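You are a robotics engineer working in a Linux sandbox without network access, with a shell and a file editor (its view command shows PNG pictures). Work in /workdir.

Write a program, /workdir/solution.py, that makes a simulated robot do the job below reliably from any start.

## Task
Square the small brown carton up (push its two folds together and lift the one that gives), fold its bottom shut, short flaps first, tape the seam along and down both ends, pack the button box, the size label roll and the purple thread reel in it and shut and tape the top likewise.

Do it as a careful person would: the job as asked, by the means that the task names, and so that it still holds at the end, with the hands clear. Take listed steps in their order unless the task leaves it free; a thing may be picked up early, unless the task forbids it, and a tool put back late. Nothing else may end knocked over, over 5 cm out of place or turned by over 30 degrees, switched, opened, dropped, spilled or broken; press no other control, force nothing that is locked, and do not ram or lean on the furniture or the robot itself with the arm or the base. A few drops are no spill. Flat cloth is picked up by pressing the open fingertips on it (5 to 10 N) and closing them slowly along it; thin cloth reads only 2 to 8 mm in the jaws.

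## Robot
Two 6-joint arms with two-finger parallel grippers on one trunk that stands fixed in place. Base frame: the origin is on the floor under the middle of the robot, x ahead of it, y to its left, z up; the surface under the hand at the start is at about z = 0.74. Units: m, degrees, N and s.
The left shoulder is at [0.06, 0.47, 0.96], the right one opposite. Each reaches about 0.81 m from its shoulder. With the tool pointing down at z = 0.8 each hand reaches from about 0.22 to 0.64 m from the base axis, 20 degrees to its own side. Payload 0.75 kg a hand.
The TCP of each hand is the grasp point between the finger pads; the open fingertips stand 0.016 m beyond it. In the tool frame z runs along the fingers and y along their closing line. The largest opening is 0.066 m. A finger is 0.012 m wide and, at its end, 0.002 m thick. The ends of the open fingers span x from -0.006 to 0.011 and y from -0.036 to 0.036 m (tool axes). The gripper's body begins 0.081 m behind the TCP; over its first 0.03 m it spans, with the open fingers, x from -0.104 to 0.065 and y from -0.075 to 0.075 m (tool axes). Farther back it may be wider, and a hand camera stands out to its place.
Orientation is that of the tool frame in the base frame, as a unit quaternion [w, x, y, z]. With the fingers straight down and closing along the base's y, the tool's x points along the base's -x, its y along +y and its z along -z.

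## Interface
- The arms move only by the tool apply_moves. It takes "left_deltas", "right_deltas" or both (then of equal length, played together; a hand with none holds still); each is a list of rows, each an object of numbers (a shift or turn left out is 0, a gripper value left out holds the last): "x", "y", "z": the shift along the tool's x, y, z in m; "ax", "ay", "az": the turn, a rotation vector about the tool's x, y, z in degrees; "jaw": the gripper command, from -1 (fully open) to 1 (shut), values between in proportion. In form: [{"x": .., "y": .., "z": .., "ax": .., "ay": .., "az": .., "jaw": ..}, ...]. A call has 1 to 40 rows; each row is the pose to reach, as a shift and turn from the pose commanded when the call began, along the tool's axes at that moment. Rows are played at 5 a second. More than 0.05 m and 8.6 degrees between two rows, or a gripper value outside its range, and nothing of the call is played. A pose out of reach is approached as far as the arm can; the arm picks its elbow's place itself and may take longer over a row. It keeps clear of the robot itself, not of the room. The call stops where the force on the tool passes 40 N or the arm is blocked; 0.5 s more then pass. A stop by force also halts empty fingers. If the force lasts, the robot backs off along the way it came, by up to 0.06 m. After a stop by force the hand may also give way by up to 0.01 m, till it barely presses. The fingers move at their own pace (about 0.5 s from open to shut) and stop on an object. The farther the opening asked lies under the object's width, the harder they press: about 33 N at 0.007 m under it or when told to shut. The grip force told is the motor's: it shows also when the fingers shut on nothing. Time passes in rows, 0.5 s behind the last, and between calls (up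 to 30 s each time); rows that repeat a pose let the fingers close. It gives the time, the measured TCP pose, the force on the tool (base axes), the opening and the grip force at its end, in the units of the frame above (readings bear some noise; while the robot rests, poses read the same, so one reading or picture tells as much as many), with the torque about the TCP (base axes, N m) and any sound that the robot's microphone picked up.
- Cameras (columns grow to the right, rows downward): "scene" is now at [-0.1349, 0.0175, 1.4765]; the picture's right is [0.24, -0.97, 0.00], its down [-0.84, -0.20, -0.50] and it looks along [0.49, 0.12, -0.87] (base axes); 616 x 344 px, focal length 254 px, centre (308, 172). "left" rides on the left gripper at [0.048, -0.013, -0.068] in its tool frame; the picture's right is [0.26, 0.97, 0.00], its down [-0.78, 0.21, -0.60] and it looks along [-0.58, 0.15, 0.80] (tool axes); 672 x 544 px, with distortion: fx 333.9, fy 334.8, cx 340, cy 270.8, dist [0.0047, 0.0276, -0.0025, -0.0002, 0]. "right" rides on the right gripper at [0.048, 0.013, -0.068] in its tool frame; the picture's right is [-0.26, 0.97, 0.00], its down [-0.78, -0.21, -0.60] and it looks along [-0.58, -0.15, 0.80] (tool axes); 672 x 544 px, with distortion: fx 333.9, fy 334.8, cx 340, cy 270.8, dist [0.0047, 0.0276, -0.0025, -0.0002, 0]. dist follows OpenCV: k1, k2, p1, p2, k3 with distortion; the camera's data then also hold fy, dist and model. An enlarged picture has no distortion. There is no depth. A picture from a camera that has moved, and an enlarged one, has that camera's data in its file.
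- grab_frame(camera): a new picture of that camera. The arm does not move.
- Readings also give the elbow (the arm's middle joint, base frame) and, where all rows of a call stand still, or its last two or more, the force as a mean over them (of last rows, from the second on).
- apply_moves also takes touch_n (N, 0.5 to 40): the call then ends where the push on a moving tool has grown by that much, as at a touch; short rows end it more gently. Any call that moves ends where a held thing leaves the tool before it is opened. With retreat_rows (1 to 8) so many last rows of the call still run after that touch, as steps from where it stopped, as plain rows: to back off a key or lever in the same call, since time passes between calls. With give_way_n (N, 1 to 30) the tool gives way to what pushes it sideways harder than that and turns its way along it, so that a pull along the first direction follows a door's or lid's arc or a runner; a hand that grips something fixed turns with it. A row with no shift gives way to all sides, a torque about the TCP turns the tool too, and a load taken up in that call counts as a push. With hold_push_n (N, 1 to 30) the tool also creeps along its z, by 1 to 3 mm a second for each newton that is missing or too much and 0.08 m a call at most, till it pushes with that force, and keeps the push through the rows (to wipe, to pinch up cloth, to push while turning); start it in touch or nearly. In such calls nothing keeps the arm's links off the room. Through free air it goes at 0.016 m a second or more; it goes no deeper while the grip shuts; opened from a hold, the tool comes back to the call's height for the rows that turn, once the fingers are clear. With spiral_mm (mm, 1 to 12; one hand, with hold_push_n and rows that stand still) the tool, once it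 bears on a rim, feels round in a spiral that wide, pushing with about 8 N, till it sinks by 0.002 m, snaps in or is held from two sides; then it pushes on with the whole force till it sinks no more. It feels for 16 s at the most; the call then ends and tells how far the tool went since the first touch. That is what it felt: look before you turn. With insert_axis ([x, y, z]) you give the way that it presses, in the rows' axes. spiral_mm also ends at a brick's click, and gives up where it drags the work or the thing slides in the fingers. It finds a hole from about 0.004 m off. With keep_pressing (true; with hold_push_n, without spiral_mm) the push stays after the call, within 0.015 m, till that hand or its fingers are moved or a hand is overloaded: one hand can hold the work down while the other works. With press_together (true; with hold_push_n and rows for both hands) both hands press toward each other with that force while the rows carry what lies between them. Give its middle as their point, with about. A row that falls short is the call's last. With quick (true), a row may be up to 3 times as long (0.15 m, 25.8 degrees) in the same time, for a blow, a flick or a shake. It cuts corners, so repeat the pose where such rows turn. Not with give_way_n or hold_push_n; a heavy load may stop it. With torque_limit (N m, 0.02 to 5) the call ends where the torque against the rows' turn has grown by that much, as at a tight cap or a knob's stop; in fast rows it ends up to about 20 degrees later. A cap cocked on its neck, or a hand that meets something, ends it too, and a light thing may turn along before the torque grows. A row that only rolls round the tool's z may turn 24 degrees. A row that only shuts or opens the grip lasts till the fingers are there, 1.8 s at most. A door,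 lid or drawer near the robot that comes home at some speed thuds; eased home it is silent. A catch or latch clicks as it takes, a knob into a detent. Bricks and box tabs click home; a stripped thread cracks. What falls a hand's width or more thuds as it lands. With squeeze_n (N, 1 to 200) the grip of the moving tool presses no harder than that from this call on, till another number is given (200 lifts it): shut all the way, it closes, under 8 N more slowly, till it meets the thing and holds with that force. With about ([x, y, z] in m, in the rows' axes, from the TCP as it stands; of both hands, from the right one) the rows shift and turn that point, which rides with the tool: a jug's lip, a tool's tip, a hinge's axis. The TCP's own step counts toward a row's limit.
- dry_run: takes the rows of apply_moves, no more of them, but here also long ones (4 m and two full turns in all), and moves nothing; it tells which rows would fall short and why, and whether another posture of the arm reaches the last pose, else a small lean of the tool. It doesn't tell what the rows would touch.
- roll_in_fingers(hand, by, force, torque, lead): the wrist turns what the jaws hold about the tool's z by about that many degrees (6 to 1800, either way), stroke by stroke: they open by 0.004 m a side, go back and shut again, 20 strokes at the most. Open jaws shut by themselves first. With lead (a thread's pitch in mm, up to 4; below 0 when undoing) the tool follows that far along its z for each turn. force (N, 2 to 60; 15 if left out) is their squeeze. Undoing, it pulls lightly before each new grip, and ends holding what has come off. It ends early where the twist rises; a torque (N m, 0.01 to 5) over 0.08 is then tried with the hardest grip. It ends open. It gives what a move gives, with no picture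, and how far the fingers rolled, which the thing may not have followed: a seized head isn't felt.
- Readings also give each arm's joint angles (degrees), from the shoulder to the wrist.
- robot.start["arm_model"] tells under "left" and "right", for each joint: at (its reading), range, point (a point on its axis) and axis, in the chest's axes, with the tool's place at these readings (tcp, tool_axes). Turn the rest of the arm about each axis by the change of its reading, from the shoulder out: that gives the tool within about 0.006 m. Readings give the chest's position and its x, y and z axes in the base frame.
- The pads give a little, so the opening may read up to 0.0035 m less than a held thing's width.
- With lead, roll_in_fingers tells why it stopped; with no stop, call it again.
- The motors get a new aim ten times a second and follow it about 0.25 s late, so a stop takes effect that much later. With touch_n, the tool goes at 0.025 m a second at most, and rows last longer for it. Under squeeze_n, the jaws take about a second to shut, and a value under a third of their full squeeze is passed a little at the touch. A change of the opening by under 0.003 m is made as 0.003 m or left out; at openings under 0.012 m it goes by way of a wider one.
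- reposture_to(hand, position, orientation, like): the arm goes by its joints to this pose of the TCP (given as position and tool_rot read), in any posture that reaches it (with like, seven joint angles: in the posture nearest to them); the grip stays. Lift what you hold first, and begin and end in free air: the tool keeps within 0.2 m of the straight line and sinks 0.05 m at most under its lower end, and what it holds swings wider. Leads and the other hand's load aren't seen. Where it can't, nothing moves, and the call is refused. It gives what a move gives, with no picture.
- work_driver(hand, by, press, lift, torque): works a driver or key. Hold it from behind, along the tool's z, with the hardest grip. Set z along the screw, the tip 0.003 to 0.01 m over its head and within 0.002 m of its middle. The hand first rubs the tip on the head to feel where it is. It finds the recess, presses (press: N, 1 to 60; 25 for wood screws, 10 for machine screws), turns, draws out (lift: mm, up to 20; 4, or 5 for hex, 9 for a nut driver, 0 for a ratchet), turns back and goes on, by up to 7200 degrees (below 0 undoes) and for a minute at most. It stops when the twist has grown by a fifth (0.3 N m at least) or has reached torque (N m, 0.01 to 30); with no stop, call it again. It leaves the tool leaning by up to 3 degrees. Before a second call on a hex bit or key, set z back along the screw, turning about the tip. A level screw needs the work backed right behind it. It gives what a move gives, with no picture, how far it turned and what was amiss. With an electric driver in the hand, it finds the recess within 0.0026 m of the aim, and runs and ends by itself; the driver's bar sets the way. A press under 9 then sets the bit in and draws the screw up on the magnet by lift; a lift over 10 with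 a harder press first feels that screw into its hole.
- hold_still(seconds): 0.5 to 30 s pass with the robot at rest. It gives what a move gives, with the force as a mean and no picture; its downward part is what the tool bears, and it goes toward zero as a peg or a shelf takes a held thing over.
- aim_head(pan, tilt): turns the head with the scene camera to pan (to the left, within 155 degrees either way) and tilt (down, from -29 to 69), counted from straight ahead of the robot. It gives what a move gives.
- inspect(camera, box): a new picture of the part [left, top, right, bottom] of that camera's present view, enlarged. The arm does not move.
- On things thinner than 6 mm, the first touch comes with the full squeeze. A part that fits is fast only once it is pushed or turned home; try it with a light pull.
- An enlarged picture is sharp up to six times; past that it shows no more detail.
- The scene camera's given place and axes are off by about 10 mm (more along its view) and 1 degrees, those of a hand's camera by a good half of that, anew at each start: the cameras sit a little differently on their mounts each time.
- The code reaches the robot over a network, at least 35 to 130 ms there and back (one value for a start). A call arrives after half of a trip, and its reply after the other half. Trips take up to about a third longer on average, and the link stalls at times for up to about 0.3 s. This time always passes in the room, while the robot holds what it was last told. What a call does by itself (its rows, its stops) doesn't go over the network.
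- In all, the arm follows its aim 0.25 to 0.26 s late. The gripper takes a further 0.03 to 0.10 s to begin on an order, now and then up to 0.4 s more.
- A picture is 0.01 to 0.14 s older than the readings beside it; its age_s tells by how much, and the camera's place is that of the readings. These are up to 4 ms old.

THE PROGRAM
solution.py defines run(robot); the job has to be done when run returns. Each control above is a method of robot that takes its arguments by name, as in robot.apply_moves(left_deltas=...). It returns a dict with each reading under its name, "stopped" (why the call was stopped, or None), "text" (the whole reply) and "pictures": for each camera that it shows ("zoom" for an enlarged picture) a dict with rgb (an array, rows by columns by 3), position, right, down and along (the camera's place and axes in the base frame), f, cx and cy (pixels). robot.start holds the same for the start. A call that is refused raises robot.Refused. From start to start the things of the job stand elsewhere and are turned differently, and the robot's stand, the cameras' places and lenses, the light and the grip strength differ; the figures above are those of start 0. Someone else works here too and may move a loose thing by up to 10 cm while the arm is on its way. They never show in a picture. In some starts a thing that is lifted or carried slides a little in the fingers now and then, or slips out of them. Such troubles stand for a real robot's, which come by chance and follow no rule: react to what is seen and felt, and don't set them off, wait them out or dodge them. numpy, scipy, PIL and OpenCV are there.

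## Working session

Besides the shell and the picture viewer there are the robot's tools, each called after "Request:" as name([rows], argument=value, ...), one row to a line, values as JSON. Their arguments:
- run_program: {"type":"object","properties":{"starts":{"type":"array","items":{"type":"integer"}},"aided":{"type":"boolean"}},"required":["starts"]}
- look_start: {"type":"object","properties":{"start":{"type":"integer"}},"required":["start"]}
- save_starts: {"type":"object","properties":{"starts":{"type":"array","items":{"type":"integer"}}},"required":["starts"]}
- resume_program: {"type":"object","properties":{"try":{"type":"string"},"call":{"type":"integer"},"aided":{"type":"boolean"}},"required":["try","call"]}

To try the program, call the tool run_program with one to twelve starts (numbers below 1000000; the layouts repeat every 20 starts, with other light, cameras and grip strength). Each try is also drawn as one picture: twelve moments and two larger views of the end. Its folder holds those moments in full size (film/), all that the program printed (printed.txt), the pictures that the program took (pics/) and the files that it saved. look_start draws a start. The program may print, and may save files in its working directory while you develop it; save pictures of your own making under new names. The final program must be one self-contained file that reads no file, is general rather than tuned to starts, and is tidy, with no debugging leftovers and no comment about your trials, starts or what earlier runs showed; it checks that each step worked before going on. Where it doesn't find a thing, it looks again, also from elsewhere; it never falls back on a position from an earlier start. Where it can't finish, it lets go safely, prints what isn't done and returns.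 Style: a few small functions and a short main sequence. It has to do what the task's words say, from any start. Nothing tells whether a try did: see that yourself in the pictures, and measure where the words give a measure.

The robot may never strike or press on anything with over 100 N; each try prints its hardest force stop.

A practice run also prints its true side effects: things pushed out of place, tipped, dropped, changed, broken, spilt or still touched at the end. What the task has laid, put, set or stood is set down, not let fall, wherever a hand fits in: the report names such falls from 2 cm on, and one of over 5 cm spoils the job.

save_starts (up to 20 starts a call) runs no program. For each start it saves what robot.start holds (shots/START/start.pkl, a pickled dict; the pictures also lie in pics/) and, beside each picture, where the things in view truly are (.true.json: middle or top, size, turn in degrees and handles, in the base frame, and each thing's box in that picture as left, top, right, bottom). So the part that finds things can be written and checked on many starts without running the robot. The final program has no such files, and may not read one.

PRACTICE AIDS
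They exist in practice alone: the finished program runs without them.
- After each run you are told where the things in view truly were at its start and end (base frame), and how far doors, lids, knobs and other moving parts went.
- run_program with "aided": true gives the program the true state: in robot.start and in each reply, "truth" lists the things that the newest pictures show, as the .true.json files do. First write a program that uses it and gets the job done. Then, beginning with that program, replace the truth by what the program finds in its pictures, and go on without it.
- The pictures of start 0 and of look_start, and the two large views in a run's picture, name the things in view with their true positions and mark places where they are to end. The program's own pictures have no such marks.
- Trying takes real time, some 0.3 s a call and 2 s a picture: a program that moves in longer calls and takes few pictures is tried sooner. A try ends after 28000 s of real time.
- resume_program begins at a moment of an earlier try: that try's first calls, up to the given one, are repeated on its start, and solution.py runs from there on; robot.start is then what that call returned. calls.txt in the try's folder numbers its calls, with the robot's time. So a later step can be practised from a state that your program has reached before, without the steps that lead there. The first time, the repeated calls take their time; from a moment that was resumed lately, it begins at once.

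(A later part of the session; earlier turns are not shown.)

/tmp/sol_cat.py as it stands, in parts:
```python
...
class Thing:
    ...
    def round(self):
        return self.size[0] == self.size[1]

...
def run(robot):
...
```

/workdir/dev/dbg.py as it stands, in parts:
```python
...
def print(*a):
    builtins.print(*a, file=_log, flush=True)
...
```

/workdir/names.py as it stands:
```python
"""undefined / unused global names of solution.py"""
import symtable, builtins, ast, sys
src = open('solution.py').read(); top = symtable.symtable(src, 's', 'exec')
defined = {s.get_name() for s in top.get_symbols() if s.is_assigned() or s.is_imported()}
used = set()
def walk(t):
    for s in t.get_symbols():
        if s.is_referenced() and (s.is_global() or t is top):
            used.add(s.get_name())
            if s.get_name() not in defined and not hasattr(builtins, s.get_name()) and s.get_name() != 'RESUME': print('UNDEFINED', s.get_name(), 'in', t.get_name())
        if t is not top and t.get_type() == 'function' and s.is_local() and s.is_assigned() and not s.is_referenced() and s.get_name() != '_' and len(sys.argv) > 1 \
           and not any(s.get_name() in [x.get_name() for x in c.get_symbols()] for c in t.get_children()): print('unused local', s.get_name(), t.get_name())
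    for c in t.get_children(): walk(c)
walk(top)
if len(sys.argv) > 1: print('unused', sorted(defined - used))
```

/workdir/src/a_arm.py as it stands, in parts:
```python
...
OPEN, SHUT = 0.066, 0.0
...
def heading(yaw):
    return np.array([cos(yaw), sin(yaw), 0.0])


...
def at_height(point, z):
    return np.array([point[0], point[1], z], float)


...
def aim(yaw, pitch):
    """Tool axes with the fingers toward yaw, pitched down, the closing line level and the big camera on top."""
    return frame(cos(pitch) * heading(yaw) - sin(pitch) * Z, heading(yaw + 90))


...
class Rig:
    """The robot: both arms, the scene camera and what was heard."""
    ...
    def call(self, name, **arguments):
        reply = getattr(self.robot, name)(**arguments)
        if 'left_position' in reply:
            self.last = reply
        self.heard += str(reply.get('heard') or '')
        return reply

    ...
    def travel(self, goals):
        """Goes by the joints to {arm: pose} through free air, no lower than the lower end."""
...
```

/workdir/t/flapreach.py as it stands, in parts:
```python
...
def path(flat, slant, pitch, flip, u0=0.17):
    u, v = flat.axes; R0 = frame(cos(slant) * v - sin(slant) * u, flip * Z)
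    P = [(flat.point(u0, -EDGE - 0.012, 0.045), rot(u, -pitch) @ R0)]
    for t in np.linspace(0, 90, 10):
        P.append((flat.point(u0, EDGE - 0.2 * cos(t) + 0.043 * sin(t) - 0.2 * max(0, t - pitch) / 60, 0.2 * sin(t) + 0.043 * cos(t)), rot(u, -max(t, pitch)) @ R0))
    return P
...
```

View /tmp/m.png

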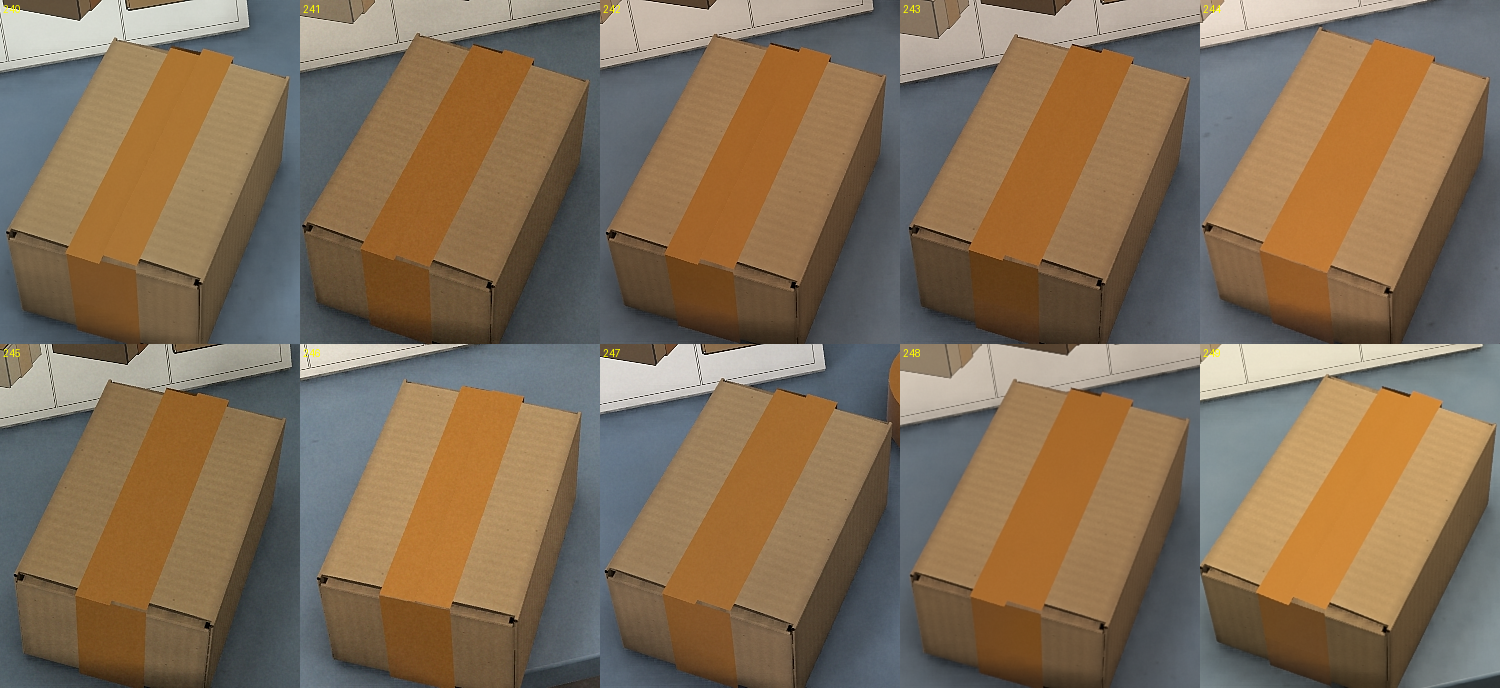

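```bash
cd /workdir && python3 - <<'E'
import glob,os,json,re
import numpy as np
from PIL import Image, ImageDraw
# list of calls w/ times; find the 'hold_still' pattern to split phases
for s in range(240,250):
    rows=[l.split() for l in open(f'runs/120_start{s}/calls.txt') if l.strip() and l.split()[0].isdigit()]
    waits=[]
    for a,b in zip(rows,rows[1:]):
        dt=float(b[1])-float(a[1])
        if b[3]=='hold_still' and dt>15: waits.append((int(b[0]),round(float(b[1])),round(dt)))
    kinds={}
    for r in rows: kinds[r[3]]=kinds.get(r[3],0)+1
    print(s,kinds,[f'{t}/{d}' for _,t,d in waits])
E
cat runs/120_start247/pics/699_zoom.json | head -c 600
```

```text
240 {'apply_moves': 472, 'reposture_to': 4, 'aim_head': 2, 'grab_frame': 2, 'inspect': 93, 'hold_still': 9} ['238/31', '348/31', '419/30', '472/21', '524/21', '1066/31', '1139/30', '1222/20', '1274/20']
241 {'apply_moves': 498, 'reposture_to': 2, 'aim_head': 2, 'grab_frame': 2, 'inspect': 101, 'hold_still': 9} ['247/31', '352/31', '426/31', '505/21', '558/21', '1170/31', '1242/31', '1323/21', '1376/21']
242 {'apply_moves': 507, 'reposture_to': 4, 'aim_head': 2, 'grab_frame': 2, 'inspect': 101, 'hold_still': 9} ['241/31', '350/30', '421/31', '504/20', '555/21', '1157/31', '1233/31', '1318/20', '1371/21']
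243 {'apply_moves': 515, 'reposture_to': 4, 'aim_head': 2, 'grab_frame': 2, 'inspect': 99, 'hold_still': 9} ['254/31', '361/31', '435/31', '516/21', '569/21', '1232/31', '1304/31', '1385/21', '1439/21']
244 {'apply_moves': 452, 'reposture_to': 3, 'aim_head': 2, 'grab_frame': 2, 'inspect': 93, 'hold_still': 9} ['242/31', '354/31', '425/31', '478/21', '531/21', '1061/31', '1138/31', '1194/21', '1248/21']
245 {'apply_moves': 484, 'reposture_to': 4, 'aim_head': 2, 'grab_frame': 2, 'inspect': 92, 'hold_still': 9} ['232/30', '358/31', '428/31', '510/21', '561/21', '1094/30', '1165/31', '1273/20', '1327/21']
246 {'apply_moves': 489, 'reposture_to': 3, 'aim_head': 2, 'grab_frame': 2, 'inspect': 101, 'hold_still': 9} ['208/31', '317/31', '389/31', '473/21', '524/20', '1138/31', '1215/31', '1268/21', '1323/21']
247 {'apply_moves': 515, 'reposture_to': 3, 'aim_head': 2, 'grab_frame': 2, 'inspect': 110, 'hold_still': 9} ['216/31', '355/31', '429/31', '516/21', '568/21', '1217/31', '1297/31', '1382/21', '1435/21']
248 {'apply_moves': 488, 'reposture_to': 5, 'aim_head': 2, 'grab_frame': 2, 'inspect': 94, 'hold_still': 9} ['234/30', '345/30', '416/30', '496/21', '549/21', '1096/30', '1168/31', '1247/21', '1301/20']
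249 {'apply_moves': 535, 'reposture_to': 2, 'aim_head': 2, 'grab_frame': 2, 'inspect': 110, 'hold_still': 9} ['240/31', '345/30', '418/31', '499/20', '551/21', '1214/31', '1287/31', '1370/21', '1423/21']
{"position": [-0.1254, -0.022, 1.4877], "right": [-0.2599, -0.9656, 0.0], "down": [-0.7599, 0.2045, -0.617], "along": [0.5958, -0.1604, -0.787], "f": 917.5, "cx": 168.5, "cy": 198.8, "age_s": 0.023}
```

```bash
cd /workdir && python3 - <<'E'
import glob,os
from PIL import Image, ImageDraw
def sheet(s,out):
    fs=sorted(glob.glob(f'runs/120_start{s}/pics/*_zoom.png'))
    fs=[f for f in fs if int(os.path.basename(f).split('_')[0])>250]
    cols=10; w,h=154,110
    W=Image.new('RGB',(cols*w,((len(fs)+cols-1)//cols)*h))
    for i,f in enumerate(fs):
        im=Image.open(f).convert('RGB').crop((68,0,548,344)).resize((w,h),Image.LANCZOS)
        ImageDraw.Draw(im).text((2,2),os.path.basename(f)[:3],fill=(255,255,0))
        W.paste(im,((i%cols)*w,(i//cols)*h))
    return W
a,b=sheet(247,0),sheet(249,0)
W=Image.new('RGB',(a.width,a.height+b.height+10)); W.paste(a,(0,0)); W.paste(b,(0,a.height+10)); W.save('/tmp/m.png'); print(W.size)
E
```

```text
(1540, 1550)
```

View /tmp/m.png

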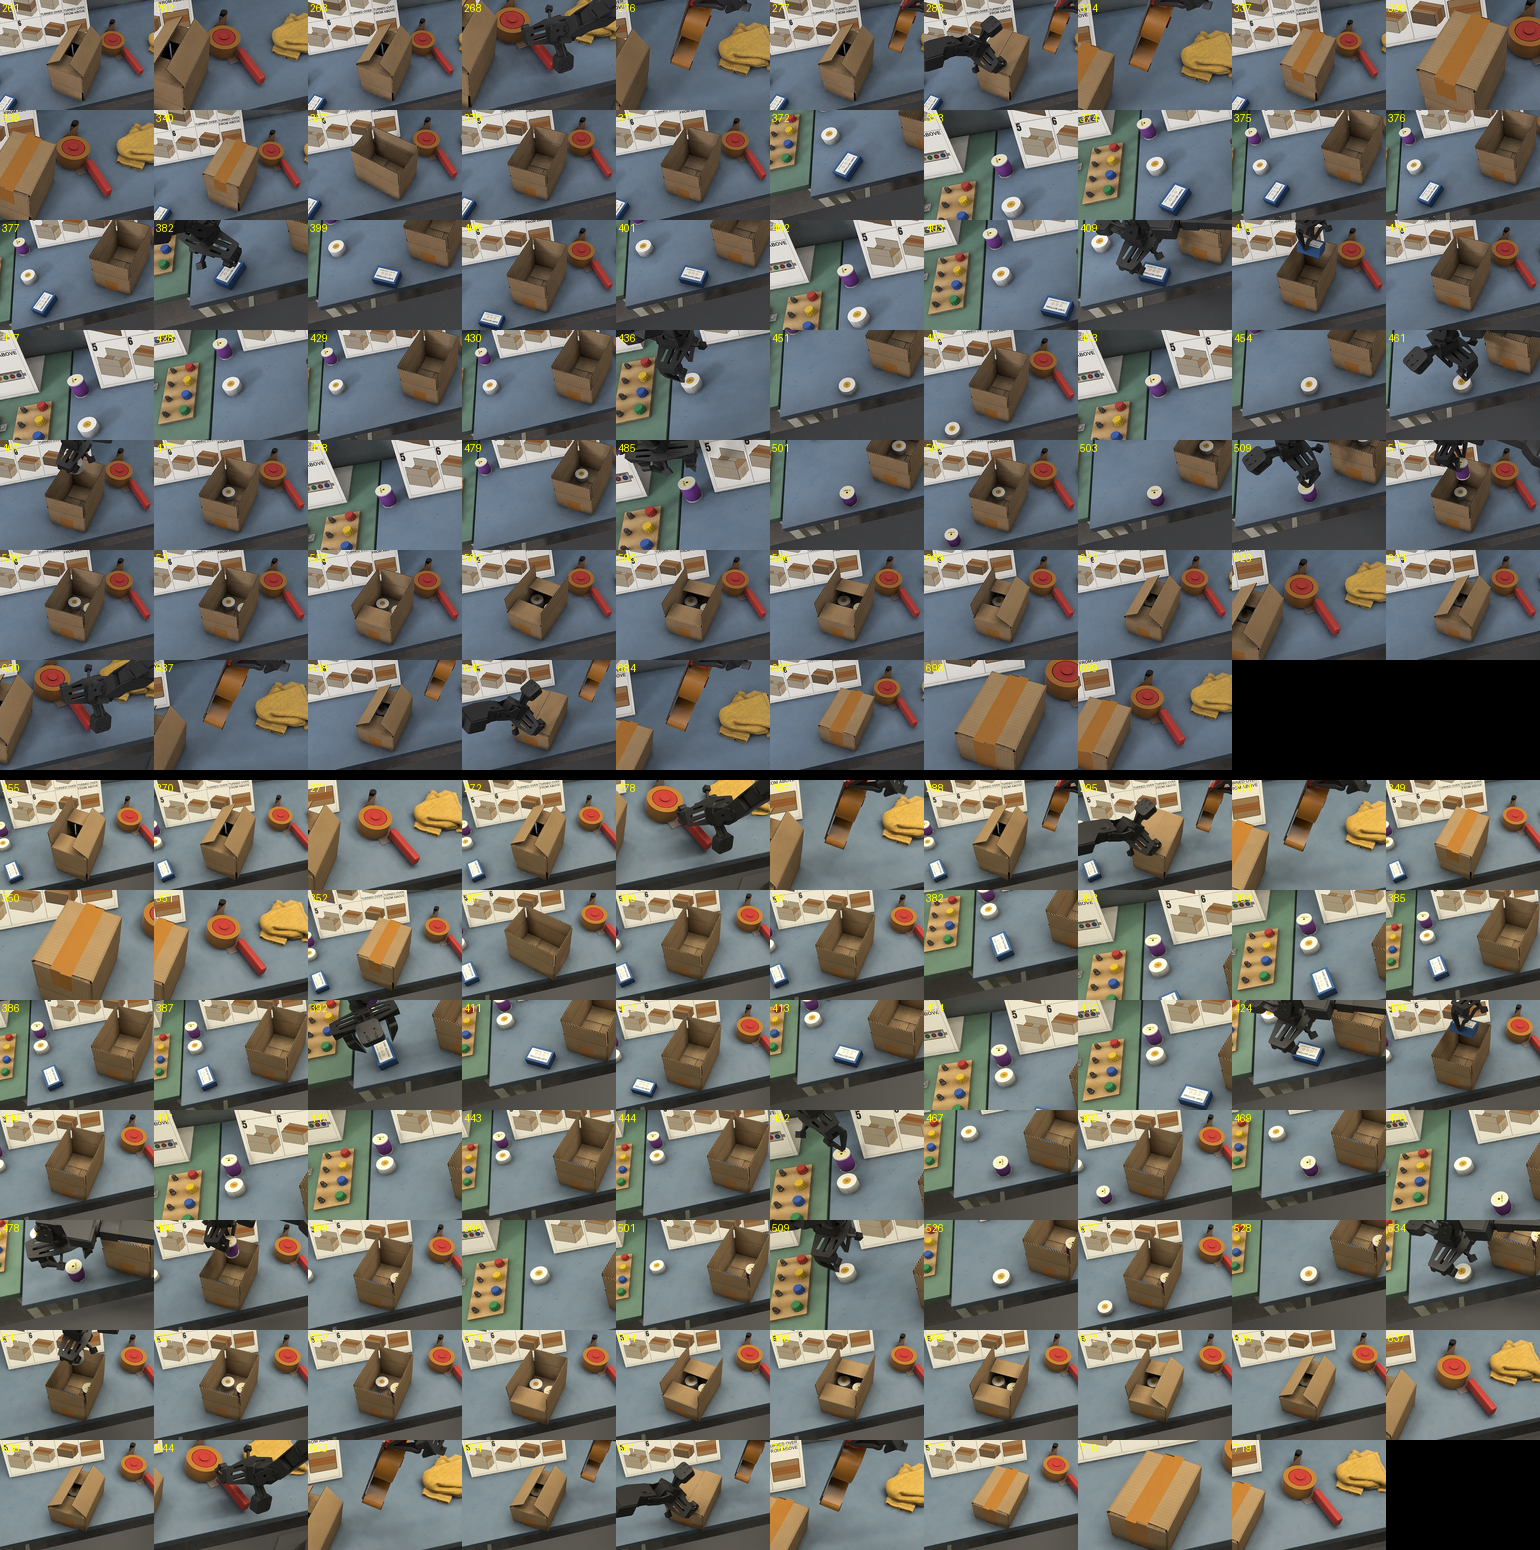

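```bash
cd /workdir && cat > t/sheet.py <<'E'
import glob,os,sys
from PIL import Image, ImageDraw
def sheet(run,first=235):
    fs=sorted(glob.glob(f'runs/{run}/pics/*_zoom.png'))
    fs=[f for f in fs if int(os.path.basename(f).split('_')[0])>first]
    cols=14; w,h=112,80
    W=Image.new('RGB',(cols*w,((len(fs)+cols-1)//cols)*h))
    for i,f in enumerate(fs):
        im=Image.open(f).convert('RGB').crop((68,0,548,344)).resize((w,h),Image.LANCZOS)
        ImageDraw.Draw(im).text((2,2),os.path.basename(f)[:3] if i else run[-3:]+'!',fill=(255,255,0))
        W.paste(im,((i%cols)*w,(i//cols)*h))
    return W
ims=[sheet(r) for r in sys.argv[2:]]
W=Image.new('RGB',(ims[0].width,sum(i.height+8 for i in ims))); y=0
for i in ims: W.paste(i,(0,y)); y+=i.height+8
W.save(sys.argv[1]); print(W.size)
E
python3 t/sheet.py /tmp/s1.png 120_start240 120_start241 120_start242 120_start243; python3 t/sheet.py /tmp/s2.png 120_start244 120_start245 120_start246 120_start248
python3 - <<'E'
from PIL import Image, ImageDraw
W=Image.new('RGB',(5*300,2*300))
for i,s in enumerate(range(240,250)):
    im=Image.open(f'/workdir/runs/120_start{s}/film.png').convert('RGB').crop((907,650,1207,950))
    ImageDraw.Draw(im).text((3,3),str(s),fill=(255,255,255))
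    W.paste(im,((i%5)*300,(i//5)*300))
W.save('/tmp/m.png')
E
```

```text
(1568, 1552)
(1568, 1392)
```

View /tmp/s1.png

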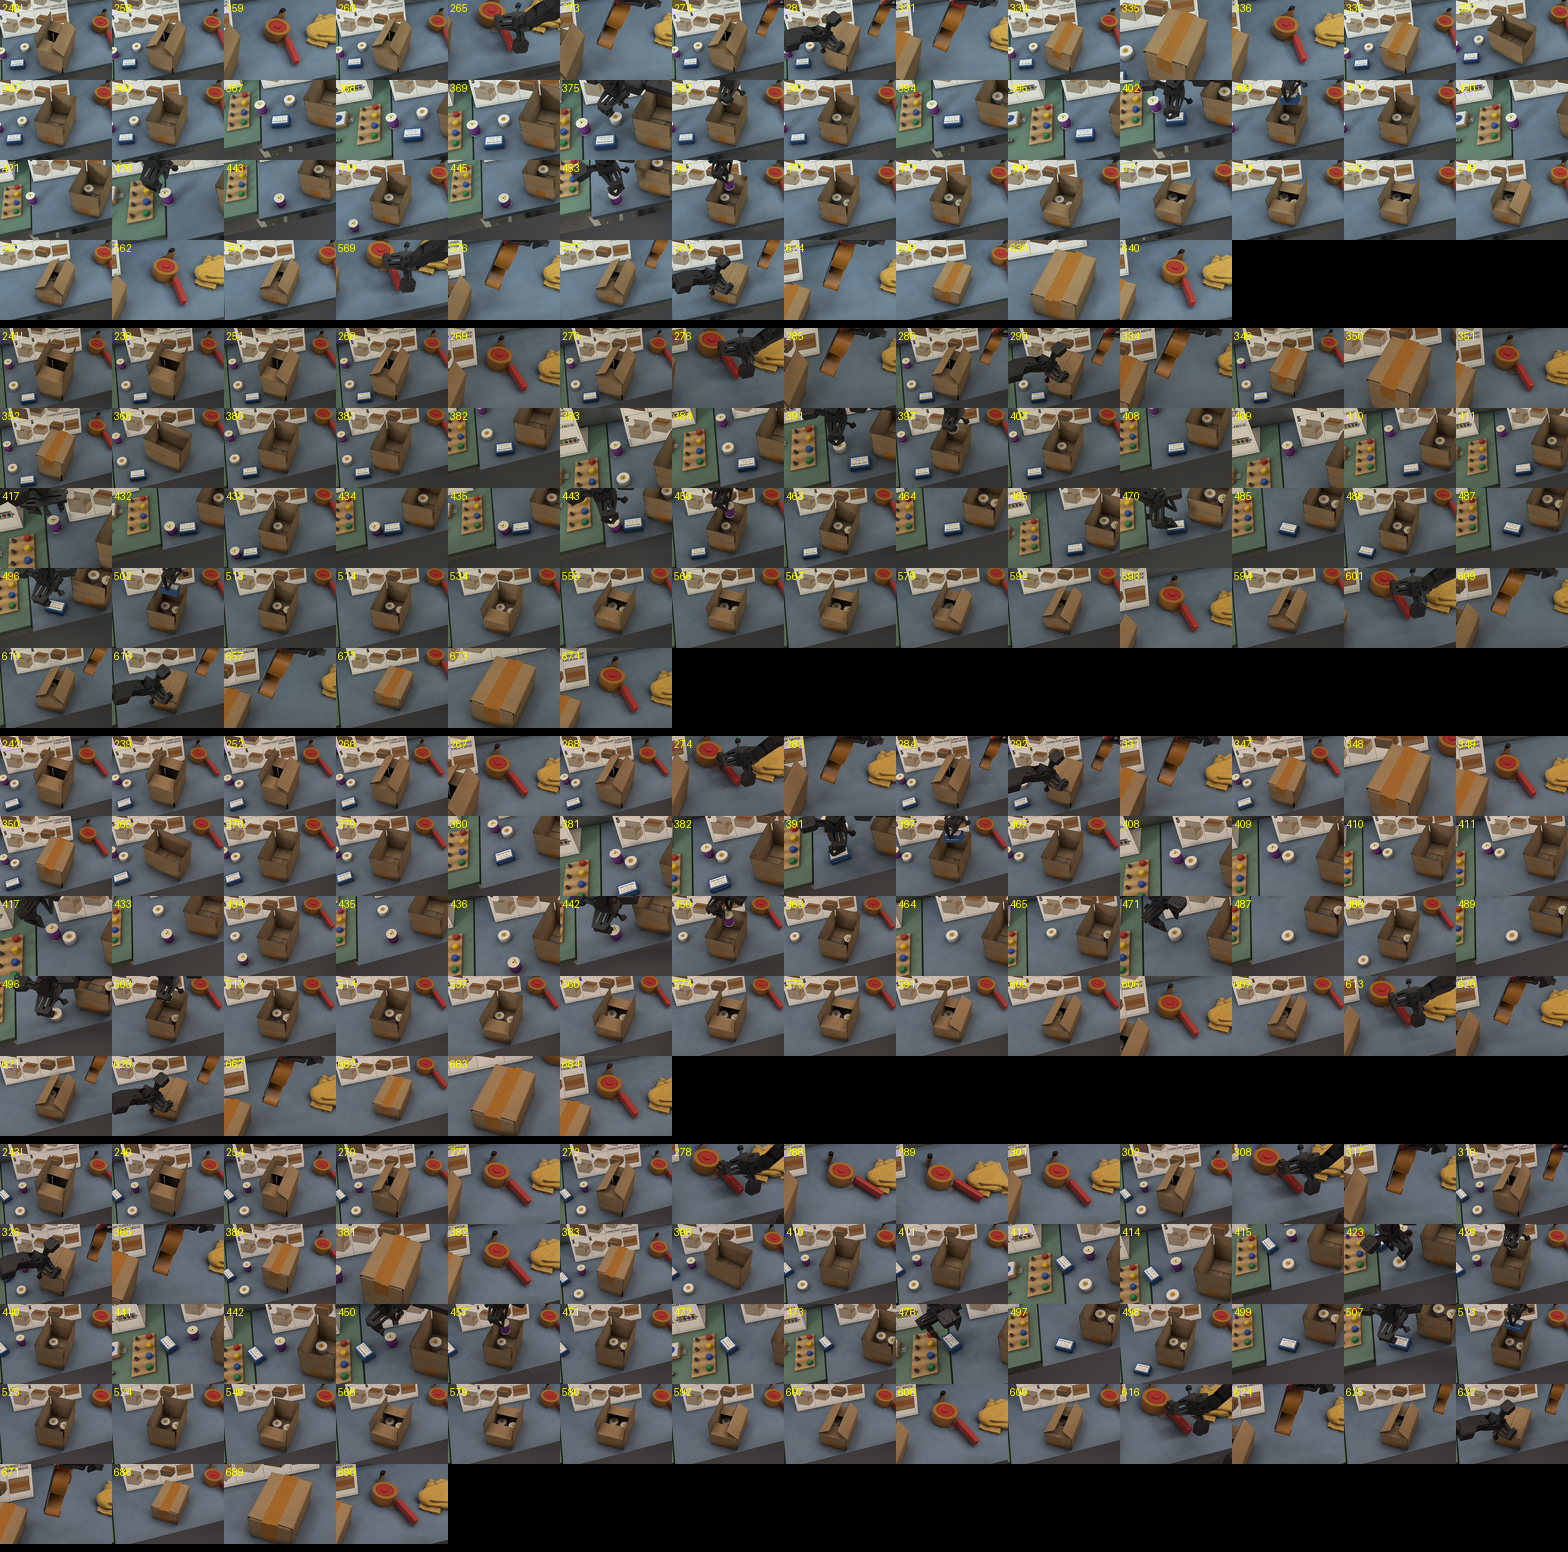

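View /tmp/s2.png

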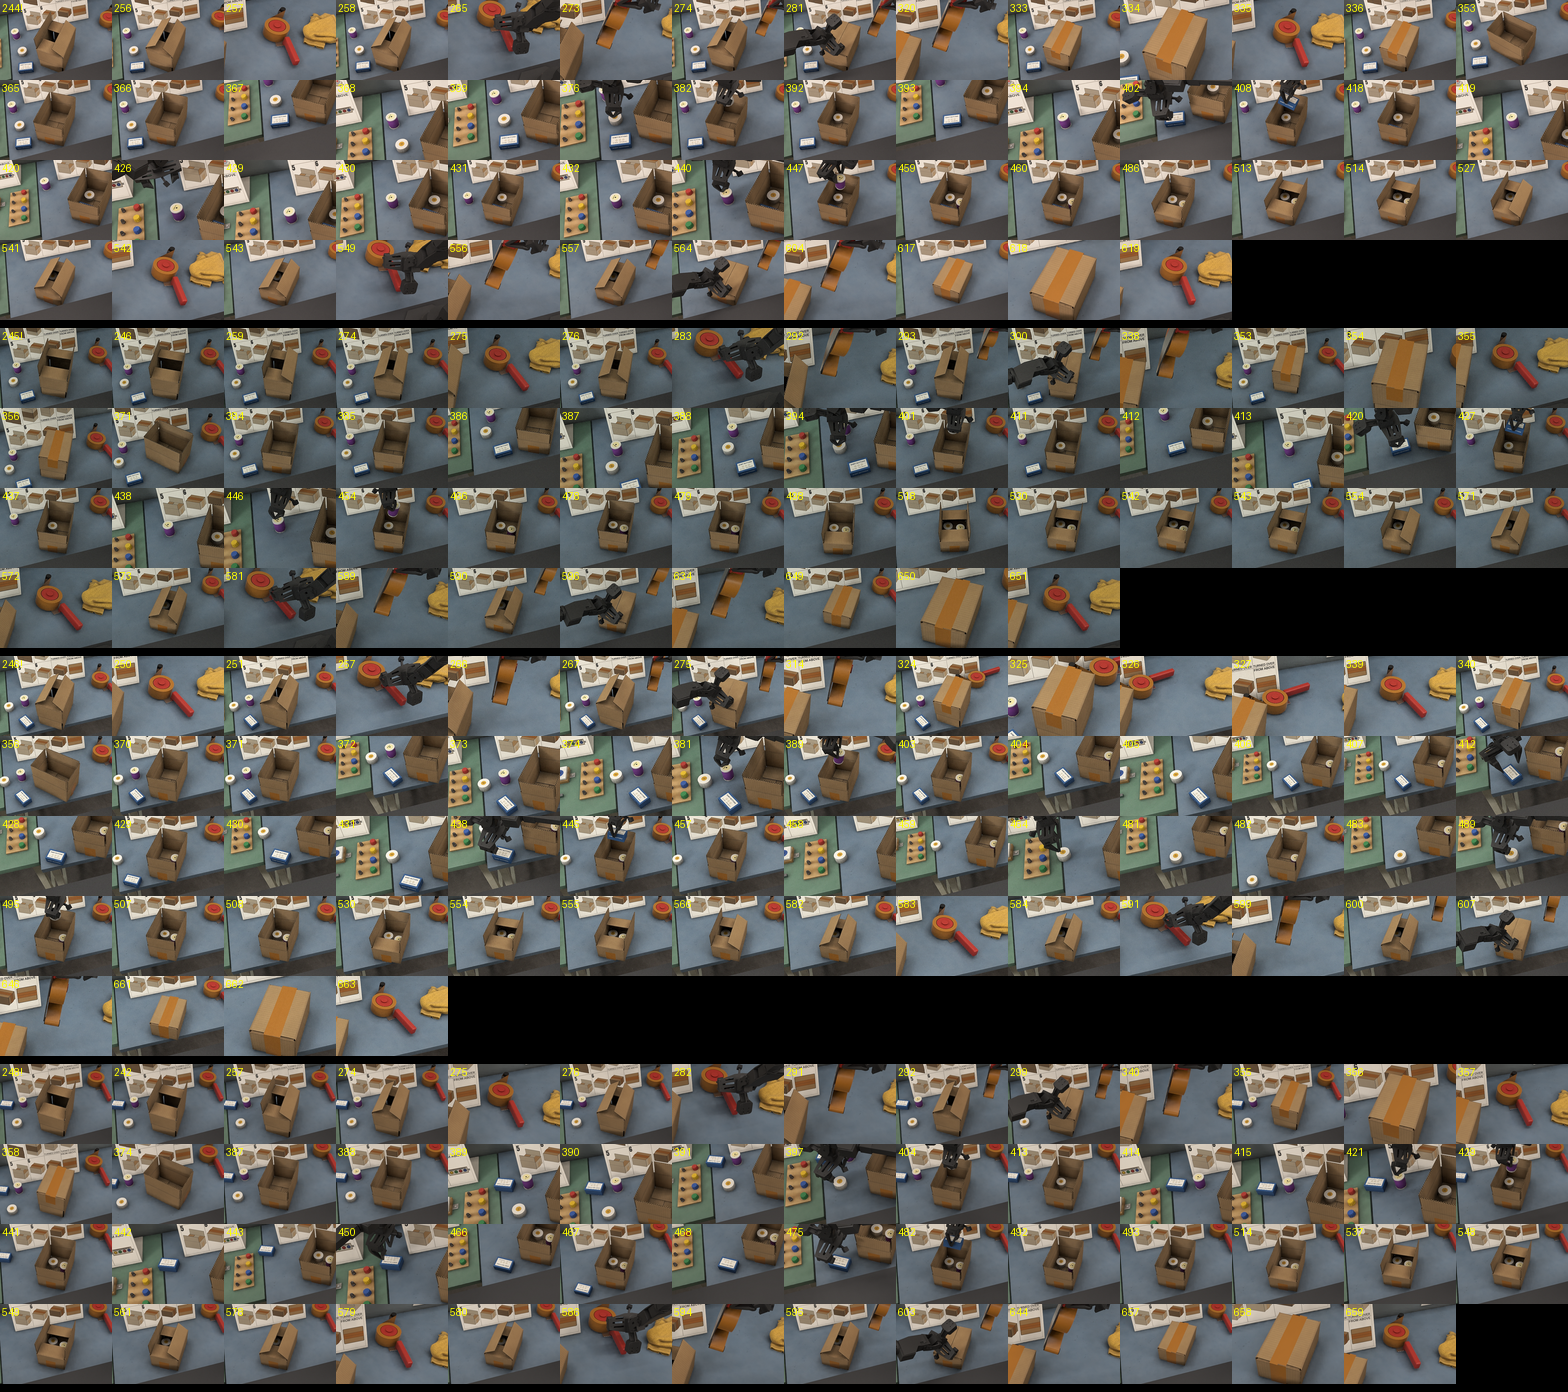

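View /tmp/m.png

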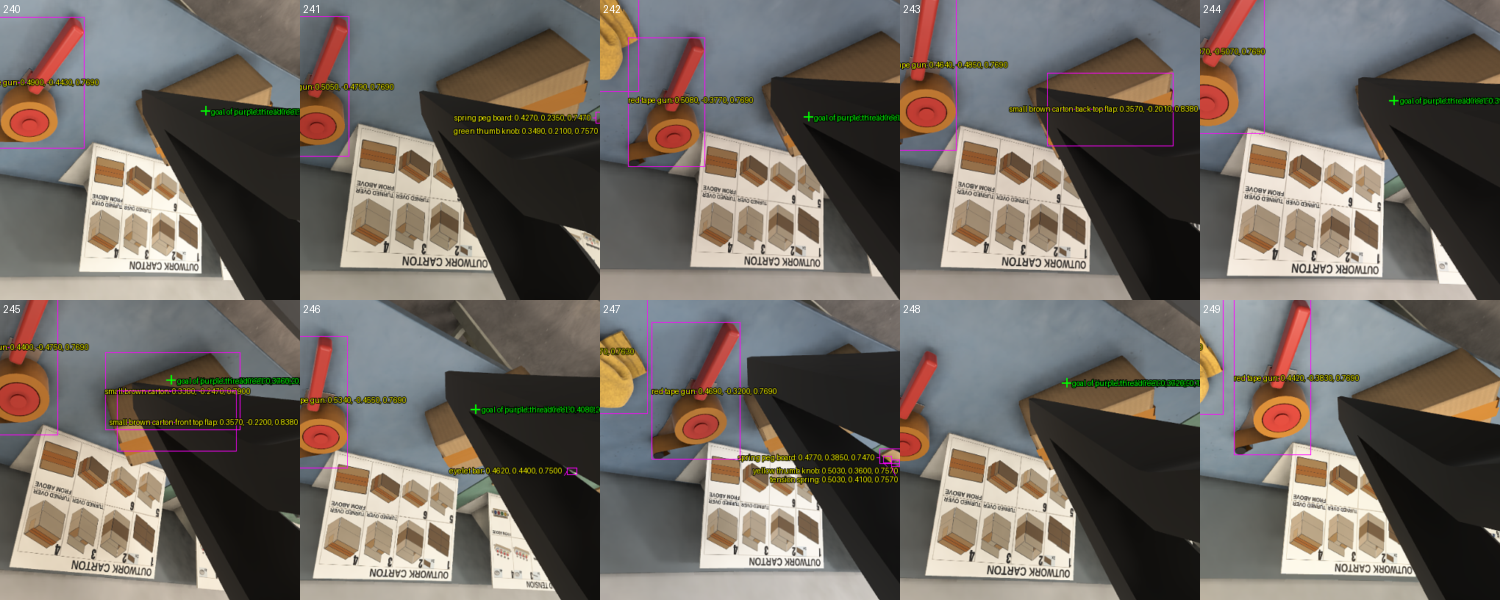

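```bash
cd /workdir && cat dev/x2.py; cat build.sh; sed -n 1,140p src/a_arm.py
```

```text
def look(rig):
    snap(half=0.22)
    box, arm = rig.carton, rig.right
    rig.travel({arm: (at_height(box.middle + 0.235 * heading(-66), 0.86), aim(100, 80), OPEN)})
    pic = rig.call('grab_frame', camera='right')['pictures']['right']
    cv2.imwrite('far.png', np.asarray(pic['rgb'])[:, :, ::-1])
    rig.park(arm)
TEST = [s for _, s in STEPS] + [look]
def run(robot): run_steps(robot, TEST)
#!/bin/bash
# ./build.sh dev/xN.py [run:step]  -> solution.py with the debug layer;  ./build.sh -> final
cd /workdir; cat src/*.py > solution.py
[ -z "$1" ] && { python3 names.py all; exit; }
cat dev/zdbg.py $1 >> solution.py; python3 names.py
if [ -n "$2" ]; then d=$(ls -d runs/${2%%:*}* | head -1); l=$(grep "^${2##*:} " $d/ck.txt | tail -1); set -- $l; echo "RESUME = ($1, '$3')" >> solution.py; echo "resume $(basename $d) call $2"; fi
"""Squares up a flat carton, tapes its bottom, packs three things in it and tapes it shut.

All poses are those of the fingertips, in the base frame: (position, tool axes, jaw opening).
The scene camera and the arms' joint offsets are calibrated against each other at the start.
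"""
from contextlib import contextmanager, suppress
from dataclasses import dataclass, replace
from itertools import cycle, product

import cv2
import numpy as np
from scipy.optimize import least_squares, minimize
from scipy.spatial.transform import Rotation

X, Y, Z = np.eye(3)
TABLE = 0.74
DECK_EDGE, DECK_TOP = 0.176, 0.845
OPEN, SHUT = 0.066, 0.0
TCP_TO_TIP = 0.016


class Failed(Exception):
    """A step that could not be done."""


class Dropped(Failed):
    """What a hand was to carry has been missed or has slipped out of it."""


# ---------------------------------------------------------------- geometry

def sin(degrees):
    return np.sin(np.radians(degrees))


def cos(degrees):
    return np.cos(np.radians(degrees))


def norm(vector):
    return float(np.linalg.norm(vector))


def unit(vector):
    return np.asarray(vector, float) / norm(vector)


def heading(yaw):
    return np.array([cos(yaw), sin(yaw), 0.0])


def yaw_of(vector):
    return float(np.degrees(np.arctan2(vector[1], vector[0])))


def wrap(angle, period=360):
    return (angle + period / 2) % period - period / 2


def at_height(point, z):
    return np.array([point[0], point[1], z], float)


def rot(axis, degrees):
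    return Rotation.from_rotvec(unit(axis) * np.radians(degrees)).as_matrix()


def turn_between(first, second):
    """The rotation vector, in degrees and in the axes of the first, that leads to the second."""
    return np.degrees(Rotation.from_matrix(first.T @ second).as_rotvec())


def frame(fingers, closing):
    """Tool axes with the fingers along a direction and the closing line as near to another as can be."""
    z = unit(fingers)
    y = unit(closing - z * (z @ closing))
    return np.column_stack([np.cross(y, z), y, z])


def aim(yaw, pitch):
    """Tool axes with the fingers toward yaw, pitched down, the closing line level and the big camera on top."""
    return frame(cos(pitch) * heading(yaw) - sin(pitch) * Z, heading(yaw + 90))


def cuboid(xs, ys, zs):
    return np.array(list(product(xs, ys, zs)), float)


def cylinder(radius, heights, x=0.0, y=0.0):
    return np.array([[x + radius * cos(a), y + radius * sin(a), z] for z in heights for a in range(0, 360, 15)])


# points on the open fingers, their rail, the small camera and the big one
HAND_HULL = np.vstack([*(cuboid(np.linspace(-1, 1, 3) * (0.005 + 0.4 * d), (-0.036 - d / 3, 0.036 + d / 3), (-d,)) for d in (0, 0.02, 0.04)),
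                       cuboid((-0.028, 0.028), np.linspace(-0.075, 0.075, 7), (-0.097, -0.116)),
                       cuboid((0.065,), (-0.028, 0, 0.028), (-0.084, -0.116)),
                       cuboid((-0.11, -0.07), (-0.035, 0, 0.035), (-0.116, -0.156))])


# ---------------------------------------------------------------- arms

class Arm:
    """One arm: its kinematics, the pose that it is meant to have and the pose that it was last sent."""
    UPPER, FORE, HAND, KINK, REACH = 0.30594, 0.3, 0.21575, 11.25, 0.602
    LIMITS = np.array([[-175, 175], [-104, 100], [2, 178], [-175, 175], [8, 126], [-175, 175]], float)
    FRICTION = np.array([0.18, 0.62, 0.4, 0.2, 0.15, 0.22])
    DROOP = np.array([0, 0.5, 0, 0, 0, 0])
    ELBOW_FLEX = 3.5

    def __init__(self, rig, name):
        self.rig, self.name = rig, name
        self.side = 1 if name == 'left' else -1
        self.shoulder = np.array([0.06, 0.47 * self.side, 0.96])
        self.offsets = np.zeros(6)
        self.hull, self.carrying, self.jaw = HAND_HULL, False, OPEN
        self.adopt()

    def links(self, q):
        """The level direction of the arm's plane, and the forearm's axes."""
        out = heading(-self.side * q[0])
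        fore, across = sin(q[1] + q[2]) * out + cos(q[1] + q[2]) * Z, np.cross(Z, out)
        return out, np.column_stack([np.cross(across, fore), across, fore])

    def forward(self, q):
        out, fore = self.links(q)
        wrist = [-self.side * q[3], q[4], -self.side * q[5]]
        axes = fore @ Rotation.from_euler('ZYZ', wrist, degrees=True).as_matrix()
        elbow = self.shoulder + self.UPPER * (sin(q[1] + self.KINK) * out + cos(q[1] + self.KINK) * Z)
        return elbow + self.FORE * fore[:, 2] + self.HAND * axes[:, 2], axes

    def stretch(self, p, R):
        """The way from the shoulder to the wrist, its angle from upright, and how much farther the arm would reach."""
        d = p - self.HAND * R[:, 2] - self.shoulder
        slope = np.degrees(np.arccos(d[2] / norm(d)))
        return d, slope, min(self.REACH, (self.UPPER + self.FORE) * cos(max(0, slope - 81))) - norm(d)

    def inverse(self, p, R, near=None):
        """Joint angles for a pose, or for the nearest one in reach; without near, the wrist is not flipped."""
        d, slope, spare = self.stretch(p, R)
        span = norm(d) + min(0, spare)
```

```bash
cd /workdir && sed -n 140,400p src/a_arm.py
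```

```text
        span = norm(d) + min(0, spare)
        upper, fore = (np.degrees(np.arccos((a * a + span * span - b * b) / (2 * a * span)))
                       for a, b in ((self.UPPER, self.FORE), (self.FORE, self.UPPER)))
        arm = [-self.side * yaw_of(d), slope - upper - self.KINK, upper + fore + self.KINK]
        M = self.links(arm)[1].T @ R
        q = np.array([*arm, -self.side * yaw_of(M[:, 2]), np.degrees(np.arccos(np.clip(M[2, 2], -1, 1))),
                      -self.side * yaw_of(M[2] * [-1, 1, 0])])
        if near is None:
            return q
        flipped = q * [1, 1, 1, 1, -1, 1] + [0, 0, 0, 180, 0, 180]
        return near + min((wrap(k - near) for k in (q, flipped)), key=norm)

    def error(self, q):
        """By how much the true joint angles exceed their readings."""
        out, fore = self.links(q)
        lever = out @ (self.FORE * fore[:, 2] + self.HAND * self.forward(q)[1][:, 2])
        return self.offsets + [0, 0, self.ELBOW_FLEX * (lever - 0.36), 0, 0, 0]

    def margin(self, poses):
        """How easily a path is followed: the least room, in degrees or mm, to a joint limit or to full stretch."""
        q = np.degrees(np.unwrap(np.radians([self.inverse(p, R) for p, R, *_ in poses]), axis=0))
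        spare = min(self.stretch(p, R)[2] for p, R, *_ in poses)
        return min((q - self.LIMITS[:, 0]).min(), (self.LIMITS[:, 1] - q).min(), 1000 * spare)

    def lowest(self, p, R):
        return p[2] + (self.hull @ R[2]).min()

    def deck_room(self, p, R):
        """How far the hand keeps off the robot's deck, as the robot itself reckons it."""
        q = self.inverse(p, R)
        p, R = self.forward(q - self.error(q))
        corners = p + self.hull @ R.T
        return np.maximum(corners[:, 0] - DECK_EDGE, corners[:, 2] - DECK_TOP).min()

    def reading(self, name):
        return self.rig.last[f'{self.name}_{name}']

    def read_joints(self):
        w, x, y, z = self.reading('tool_rot')
        R = Rotation.from_quat([x, y, z, w]).as_matrix()
        coarse = np.delete(self.reading('joint angles'), 2)
        return self.inverse(np.array(self.reading('position')) + TCP_TO_TIP * R[:, 2], R, coarse)

    def measured(self):
        """The pose that the hand truly has."""
        q = self.read_joints()
        return self.forward(q + self.error(q))

    def where(self, point=(0, 0, 0)):
        p, R = self.measured()
        return p + R @ point

    def raw(self, q):
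        """The TCP pose that the motors read at these motor angles."""
        p, R = self.forward(q)
        return p - TCP_TO_TIP * R[:, 2], R

    def adopt(self):
        """Takes the measured pose as the one meant, as the robot does after a stop."""
        q = self.read_joints()
        self.q, self.sent = q + self.error(q), self.raw(q)
        self.p, self.R = self.forward(self.q)
        self.bias, self.sliding, self.in_step = np.zeros(3), np.zeros(6), False

    def command(self, p, R, jaw):
        """Makes a pose the one meant and gives what to send for it, allowing for offsets, droop and friction."""
        q = self.inverse(p + self.bias, R, self.q)
        self.sliding = np.clip(self.sliding + (q - self.q) / 0.08, -1, 1)
        self.p, self.R, self.jaw, self.q = p, R, jaw, q
        motor = q - self.error(q) - self.DROOP + self.FRICTION * self.sliding
        motor[2] = max(motor[2], 18.0)
        return self.raw(motor)

    def row(self, start, pose, jaw):
        values = (*(start[1].T @ (pose[0] - start[0])), *turn_between(start[1], pose[1]), 1 - 2 * jaw / OPEN)
        return dict(zip(('x', 'y', 'z', 'ax', 'ay', 'az', 'jaw'), map(float, values)))

    def move(self, p=None, R=None, jaw=None, **options):
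        return self.rig.move({self: [(p, R, jaw)]}, **options)

    def shift(self, by, **options):
        return self.move(self.p + by, **options)

    def follow(self, path, **options):
        return self.rig.move({self: path}, **options)

    def creep(self, points):
        """Goes through points that lie close together, correcting its aim at each."""
        for p in points:
            self.move(p, step=0.003)
            self.bias = self.bias + 0.8 * (self.p - self.where())

    def feel(self):
        """Lowers the hand bit by bit till it sinks no more, and gives that height."""
        heights = []
        for step in [0.007] + 24 * [0.0035]:
            self.shift(-step * Z, step=0.004)
            heights.append(self.where()[2])
            span = 1 if self.reading('ft_force')[2] > 18 else 2
            if len(heights) > span and heights[-1 - span] - heights[-1] < 0.0015:
                self.move(at_height(self.p, heights[-1]))
                return heights[-1]
        raise Failed('nothing was felt under the hand')

    def lower(self, p):
        """Goes down to a point or till it meets something; the joints' friction may feel the same, but not three times."""
        for _ in range(3):
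            if self.move(p, step=0.005, touch_n=15):
                return

    def grip(self, jaw):
        """Sets the opening, slowly."""
        self.hull, self.carrying = HAND_HULL, False
        for _ in range(3):
            width = min(self.reading('width'), OPEN)
            steps = max(1, int(abs(jaw - width) / 0.005))
            if self.follow([(None, None, float(w)) for w in np.linspace(width, jaw, steps + 1)[1:].clip(0, OPEN)]):
                return

    def take(self, least_width):
        """Shuts the fingers on something that is to be carried."""
        self.grip(SHUT)
        self.carrying = True
        if self.reading('width') < least_width:
            raise Dropped('the fingers shut on nothing')


def fill_in(arm, path):
    """The way points of a path, behind the arm's present pose, with what is left out kept from before."""
    poses = [(arm.p, arm.R, arm.jaw)]
    for point in path:
        point = tuple(point) + (None,) * (3 - len(point))
        poses.append(tuple(old if new is None else new for new, old in zip(point, poses[-1])))
    return poses


def subdivide(paths, step, turn):
    """Cuts the arms' paths alike into rows that shift and turn no more than step and turn."""
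    full = {arm: fill_in(arm, path) for arm, path in paths.items()}
    rows = {arm: [] for arm in paths}
    for k in range(len(next(iter(paths.values())))):
        legs = {arm: (poses[k + 1][0] - poses[k][0], turn_between(poses[k][1], poses[k + 1][1])) for arm, poses in full.items()}
        count = int(max(max(norm(d) / step, norm(r) / turn) for d, r in legs.values()) + 0.999) or 1
        for arm, (d, r) in legs.items():
            (p, R, _), jaw = full[arm][k], full[arm][k + 1][2]
            rows[arm] += [(p + d * t, R @ Rotation.from_rotvec(np.radians(r) * t).as_matrix(), jaw)
                          for t in np.arange(1, count + 1) / count]
    return rows


class Rig:
    """The robot: both arms, the scene camera and what was heard."""
    PARK = {'left': np.array([0.27, 0.36, 1.06]), 'right': np.array([0.27, -0.54, 1.06])}

    def __init__(self, robot):
        self.robot, self.last, self.heard = robot, robot.start, ''
        self.left, self.right = Arm(self, 'left'), Arm(self, 'right')
        self.camera_error, self.colour_gain, self.scene = np.zeros(6), np.ones(3), robot.start['pictures']['scene']
        self.carton = self.gun = self.gun_home = self.grip = self.aside = self.goods = self.spot = self.back = None

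    def call(self, name, **arguments):
        reply = getattr(self.robot, name)(**arguments)
        if 'left_position' in reply:
            self.last = reply
        self.heard += str(reply.get('heard') or '')
        return reply

    def wait(self, seconds):
        self.call('hold_still', seconds=seconds)

    def move(self, paths, step=0.03, turn=5.5, **options):
        """Plays {arm: [pose, ...]} for one arm or both together; tells whether it ran to its end."""
        rows = subdivide(paths, step, turn)
        for first in range(0, len(next(iter(rows.values()))), 28):
            deltas = {}
            for arm, poses in rows.items():
                start = arm.sent
                deltas[f'{arm.name}_deltas'] = []
                for p, R, jaw in poses[first:first + 28]:
                    arm.sent = arm.command(p, R, jaw)
                    deltas[f'{arm.name}_deltas'].append(arm.row(start, arm.sent, jaw))
            reply = self.call('apply_moves', **deltas, **options)
            if reply['stopped'] or 'out of reach' in reply['text']:
                for arm in rows:
                    arm.adopt()
                if 'held thing' in str(reply['stopped']) and any(arm.carrying for arm in rows):
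                    raise Dropped('something slipped out of the fingers')
                return False
        return True

    def settle(self, *arms, point=(0, 0, 0), within=0.0015):
        """Corrects the aim of hands in free air till they stand where they are meant to."""
        for _ in range(4):
            misses = {arm: arm.p + arm.R @ point - arm.where(point) for arm in arms}
            misses = {arm: miss for arm, miss in misses.items() if norm(miss) > within}
            if not misses:
                return
            for arm, miss in misses.items():
                arm.bias = arm.bias + 0.8 * miss * min(1, 0.015 / norm(miss))
            self.move({arm: [()] for arm in misses})

    def travel(self, goals):
        """Goes by the joints to {arm: pose} through free air, no lower than the lower end."""
        ends = {arm: arm.inverse(*goal[:2]) for arm, goal in goals.items()}
        count = 1 + int(max(np.abs(q - arm.q).max() for arm, q in ends.items()) / 4)
        paths = {}
        for arm, q in ends.items():
            poses = [arm.forward(k) for k in np.linspace(arm.q, q, count + 1)]
            floor = min(arm.lowest(*poses[0]), arm.lowest(*poses[-1]))
            paths[arm] = [(p + max(0, floor - arm.lowest(p, R)) * Z, R, *goals[arm][2:]) for p, R in poses[1:]]
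            arm.bias = np.zeros(3)
        if not self.move(paths):
            raise Failed('an arm was held up on its way')

    def park(self, *arms, clear=0.99):
        """Lifts the hands to a clear height and takes them out of the camera's view."""
        self.move({arm: [(arm.p + max(0, min(0.14, clear - arm.lowest(arm.p, arm.R))) * Z,)] for arm in arms})
        self.travel({arm: (self.PARK[arm.name], aim(-40 * arm.side, 75)) for arm in arms})
        for arm in arms:
            if not arm.in_step:
                x, y, z, w = map(float, Rotation.from_matrix(arm.sent[1]).as_quat())
                self.call('reposture_to', hand=arm.name, position=arm.sent[0].tolist(), orientation=[w, x, y, z],
                          like=np.insert(arm.q, 2, 0).tolist())
                arm.in_step = True

    def withdraw(self):
        """Lets go of whatever is held and parks the hands."""
        for arm in (self.right, self.left):
            if arm.carrying:
                arm.grip(OPEN)
            if norm(arm.p - self.PARK[arm.name]) > 0.02:
                self.park(arm)

    @contextmanager
    def attempt(self):
        """A piece of work that is given up where its thing slips away; the hands are parked after it."""
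        with suppress(Dropped):
            yield
        self.withdraw()

    def turn_head(self, pan):
        """Turns the head, and with it the camera's error."""
        self.call('aim_head', pan=pan, tilt=52)
        pictures = self.scene, self.call('grab_frame', camera='scene')['pictures']['scene']
        before, after = (np.array([picture[k] for k in ('right', 'down', 'along')]) for picture in pictures)
        self.scene, self.camera_error = pictures[1], (self.camera_error.reshape(2, 3) @ before.T @ after).ravel()

    def overview(self, pan):
        self.turn_head(pan)
        return self.look(at_height(0.56 * heading(pan) - 0.1 * X, TABLE), 0.5)

    def look(self, point, half_width):
        """An enlarged picture of the scene round a point."""
        whole = View(self.scene, self.camera_error, self.colour_gain)
        half = whole.f * half_width / norm(point - whole.origin) * np.array([1, 0.56])
        middle = np.clip(whole.project(point), half, whole.val.shape[::-1] - half)
        box = [int(k) for k in (*(middle - half), *(middle + half))]
        return View(self.call('inspect', camera='scene', box=box)['pictures']['zoom'], self.camera_error, self.colour_gain)
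```

```bash
cd /workdir && cat src/a_arm.py > solution.py && cat >> solution.py <<'E'


def run(robot):
    robot.start = dict(robot.start, pictures={'scene': None})
    rig = Rig(robot)
    arm = rig.right
    rig.travel({arm: (at_height(np.array([0.375, -0.15, 0]) + 0.235 * heading(-66), 0.87), aim(100, 80), OPEN)})
    pic = rig.call('grab_frame', camera='right')['pictures']['right']
    cv2.imwrite('far.png', np.asarray(pic['rgb'])[:, :, ::-1])
E
cp solution.py dev/probe_far.py
for s in 240 241 242 243 244 245 246 247 248 249; do echo $s $(grep apply_moves runs/120_start$s/calls.txt | tail -1); done
```

```text
240 579 1467.1 s apply_moves
241 611 1594.7 s apply_moves
242 622 1573.1 s apply_moves
243 628 1657.2 s apply_moves
244 558 1449.5 s apply_moves
245 590 1534.1 s apply_moves
246 603 1529.6 s apply_moves
247 638 1633.0 s apply_moves
248 597 1508.4 s apply_moves
249 657 1631.3 s apply_moves
```

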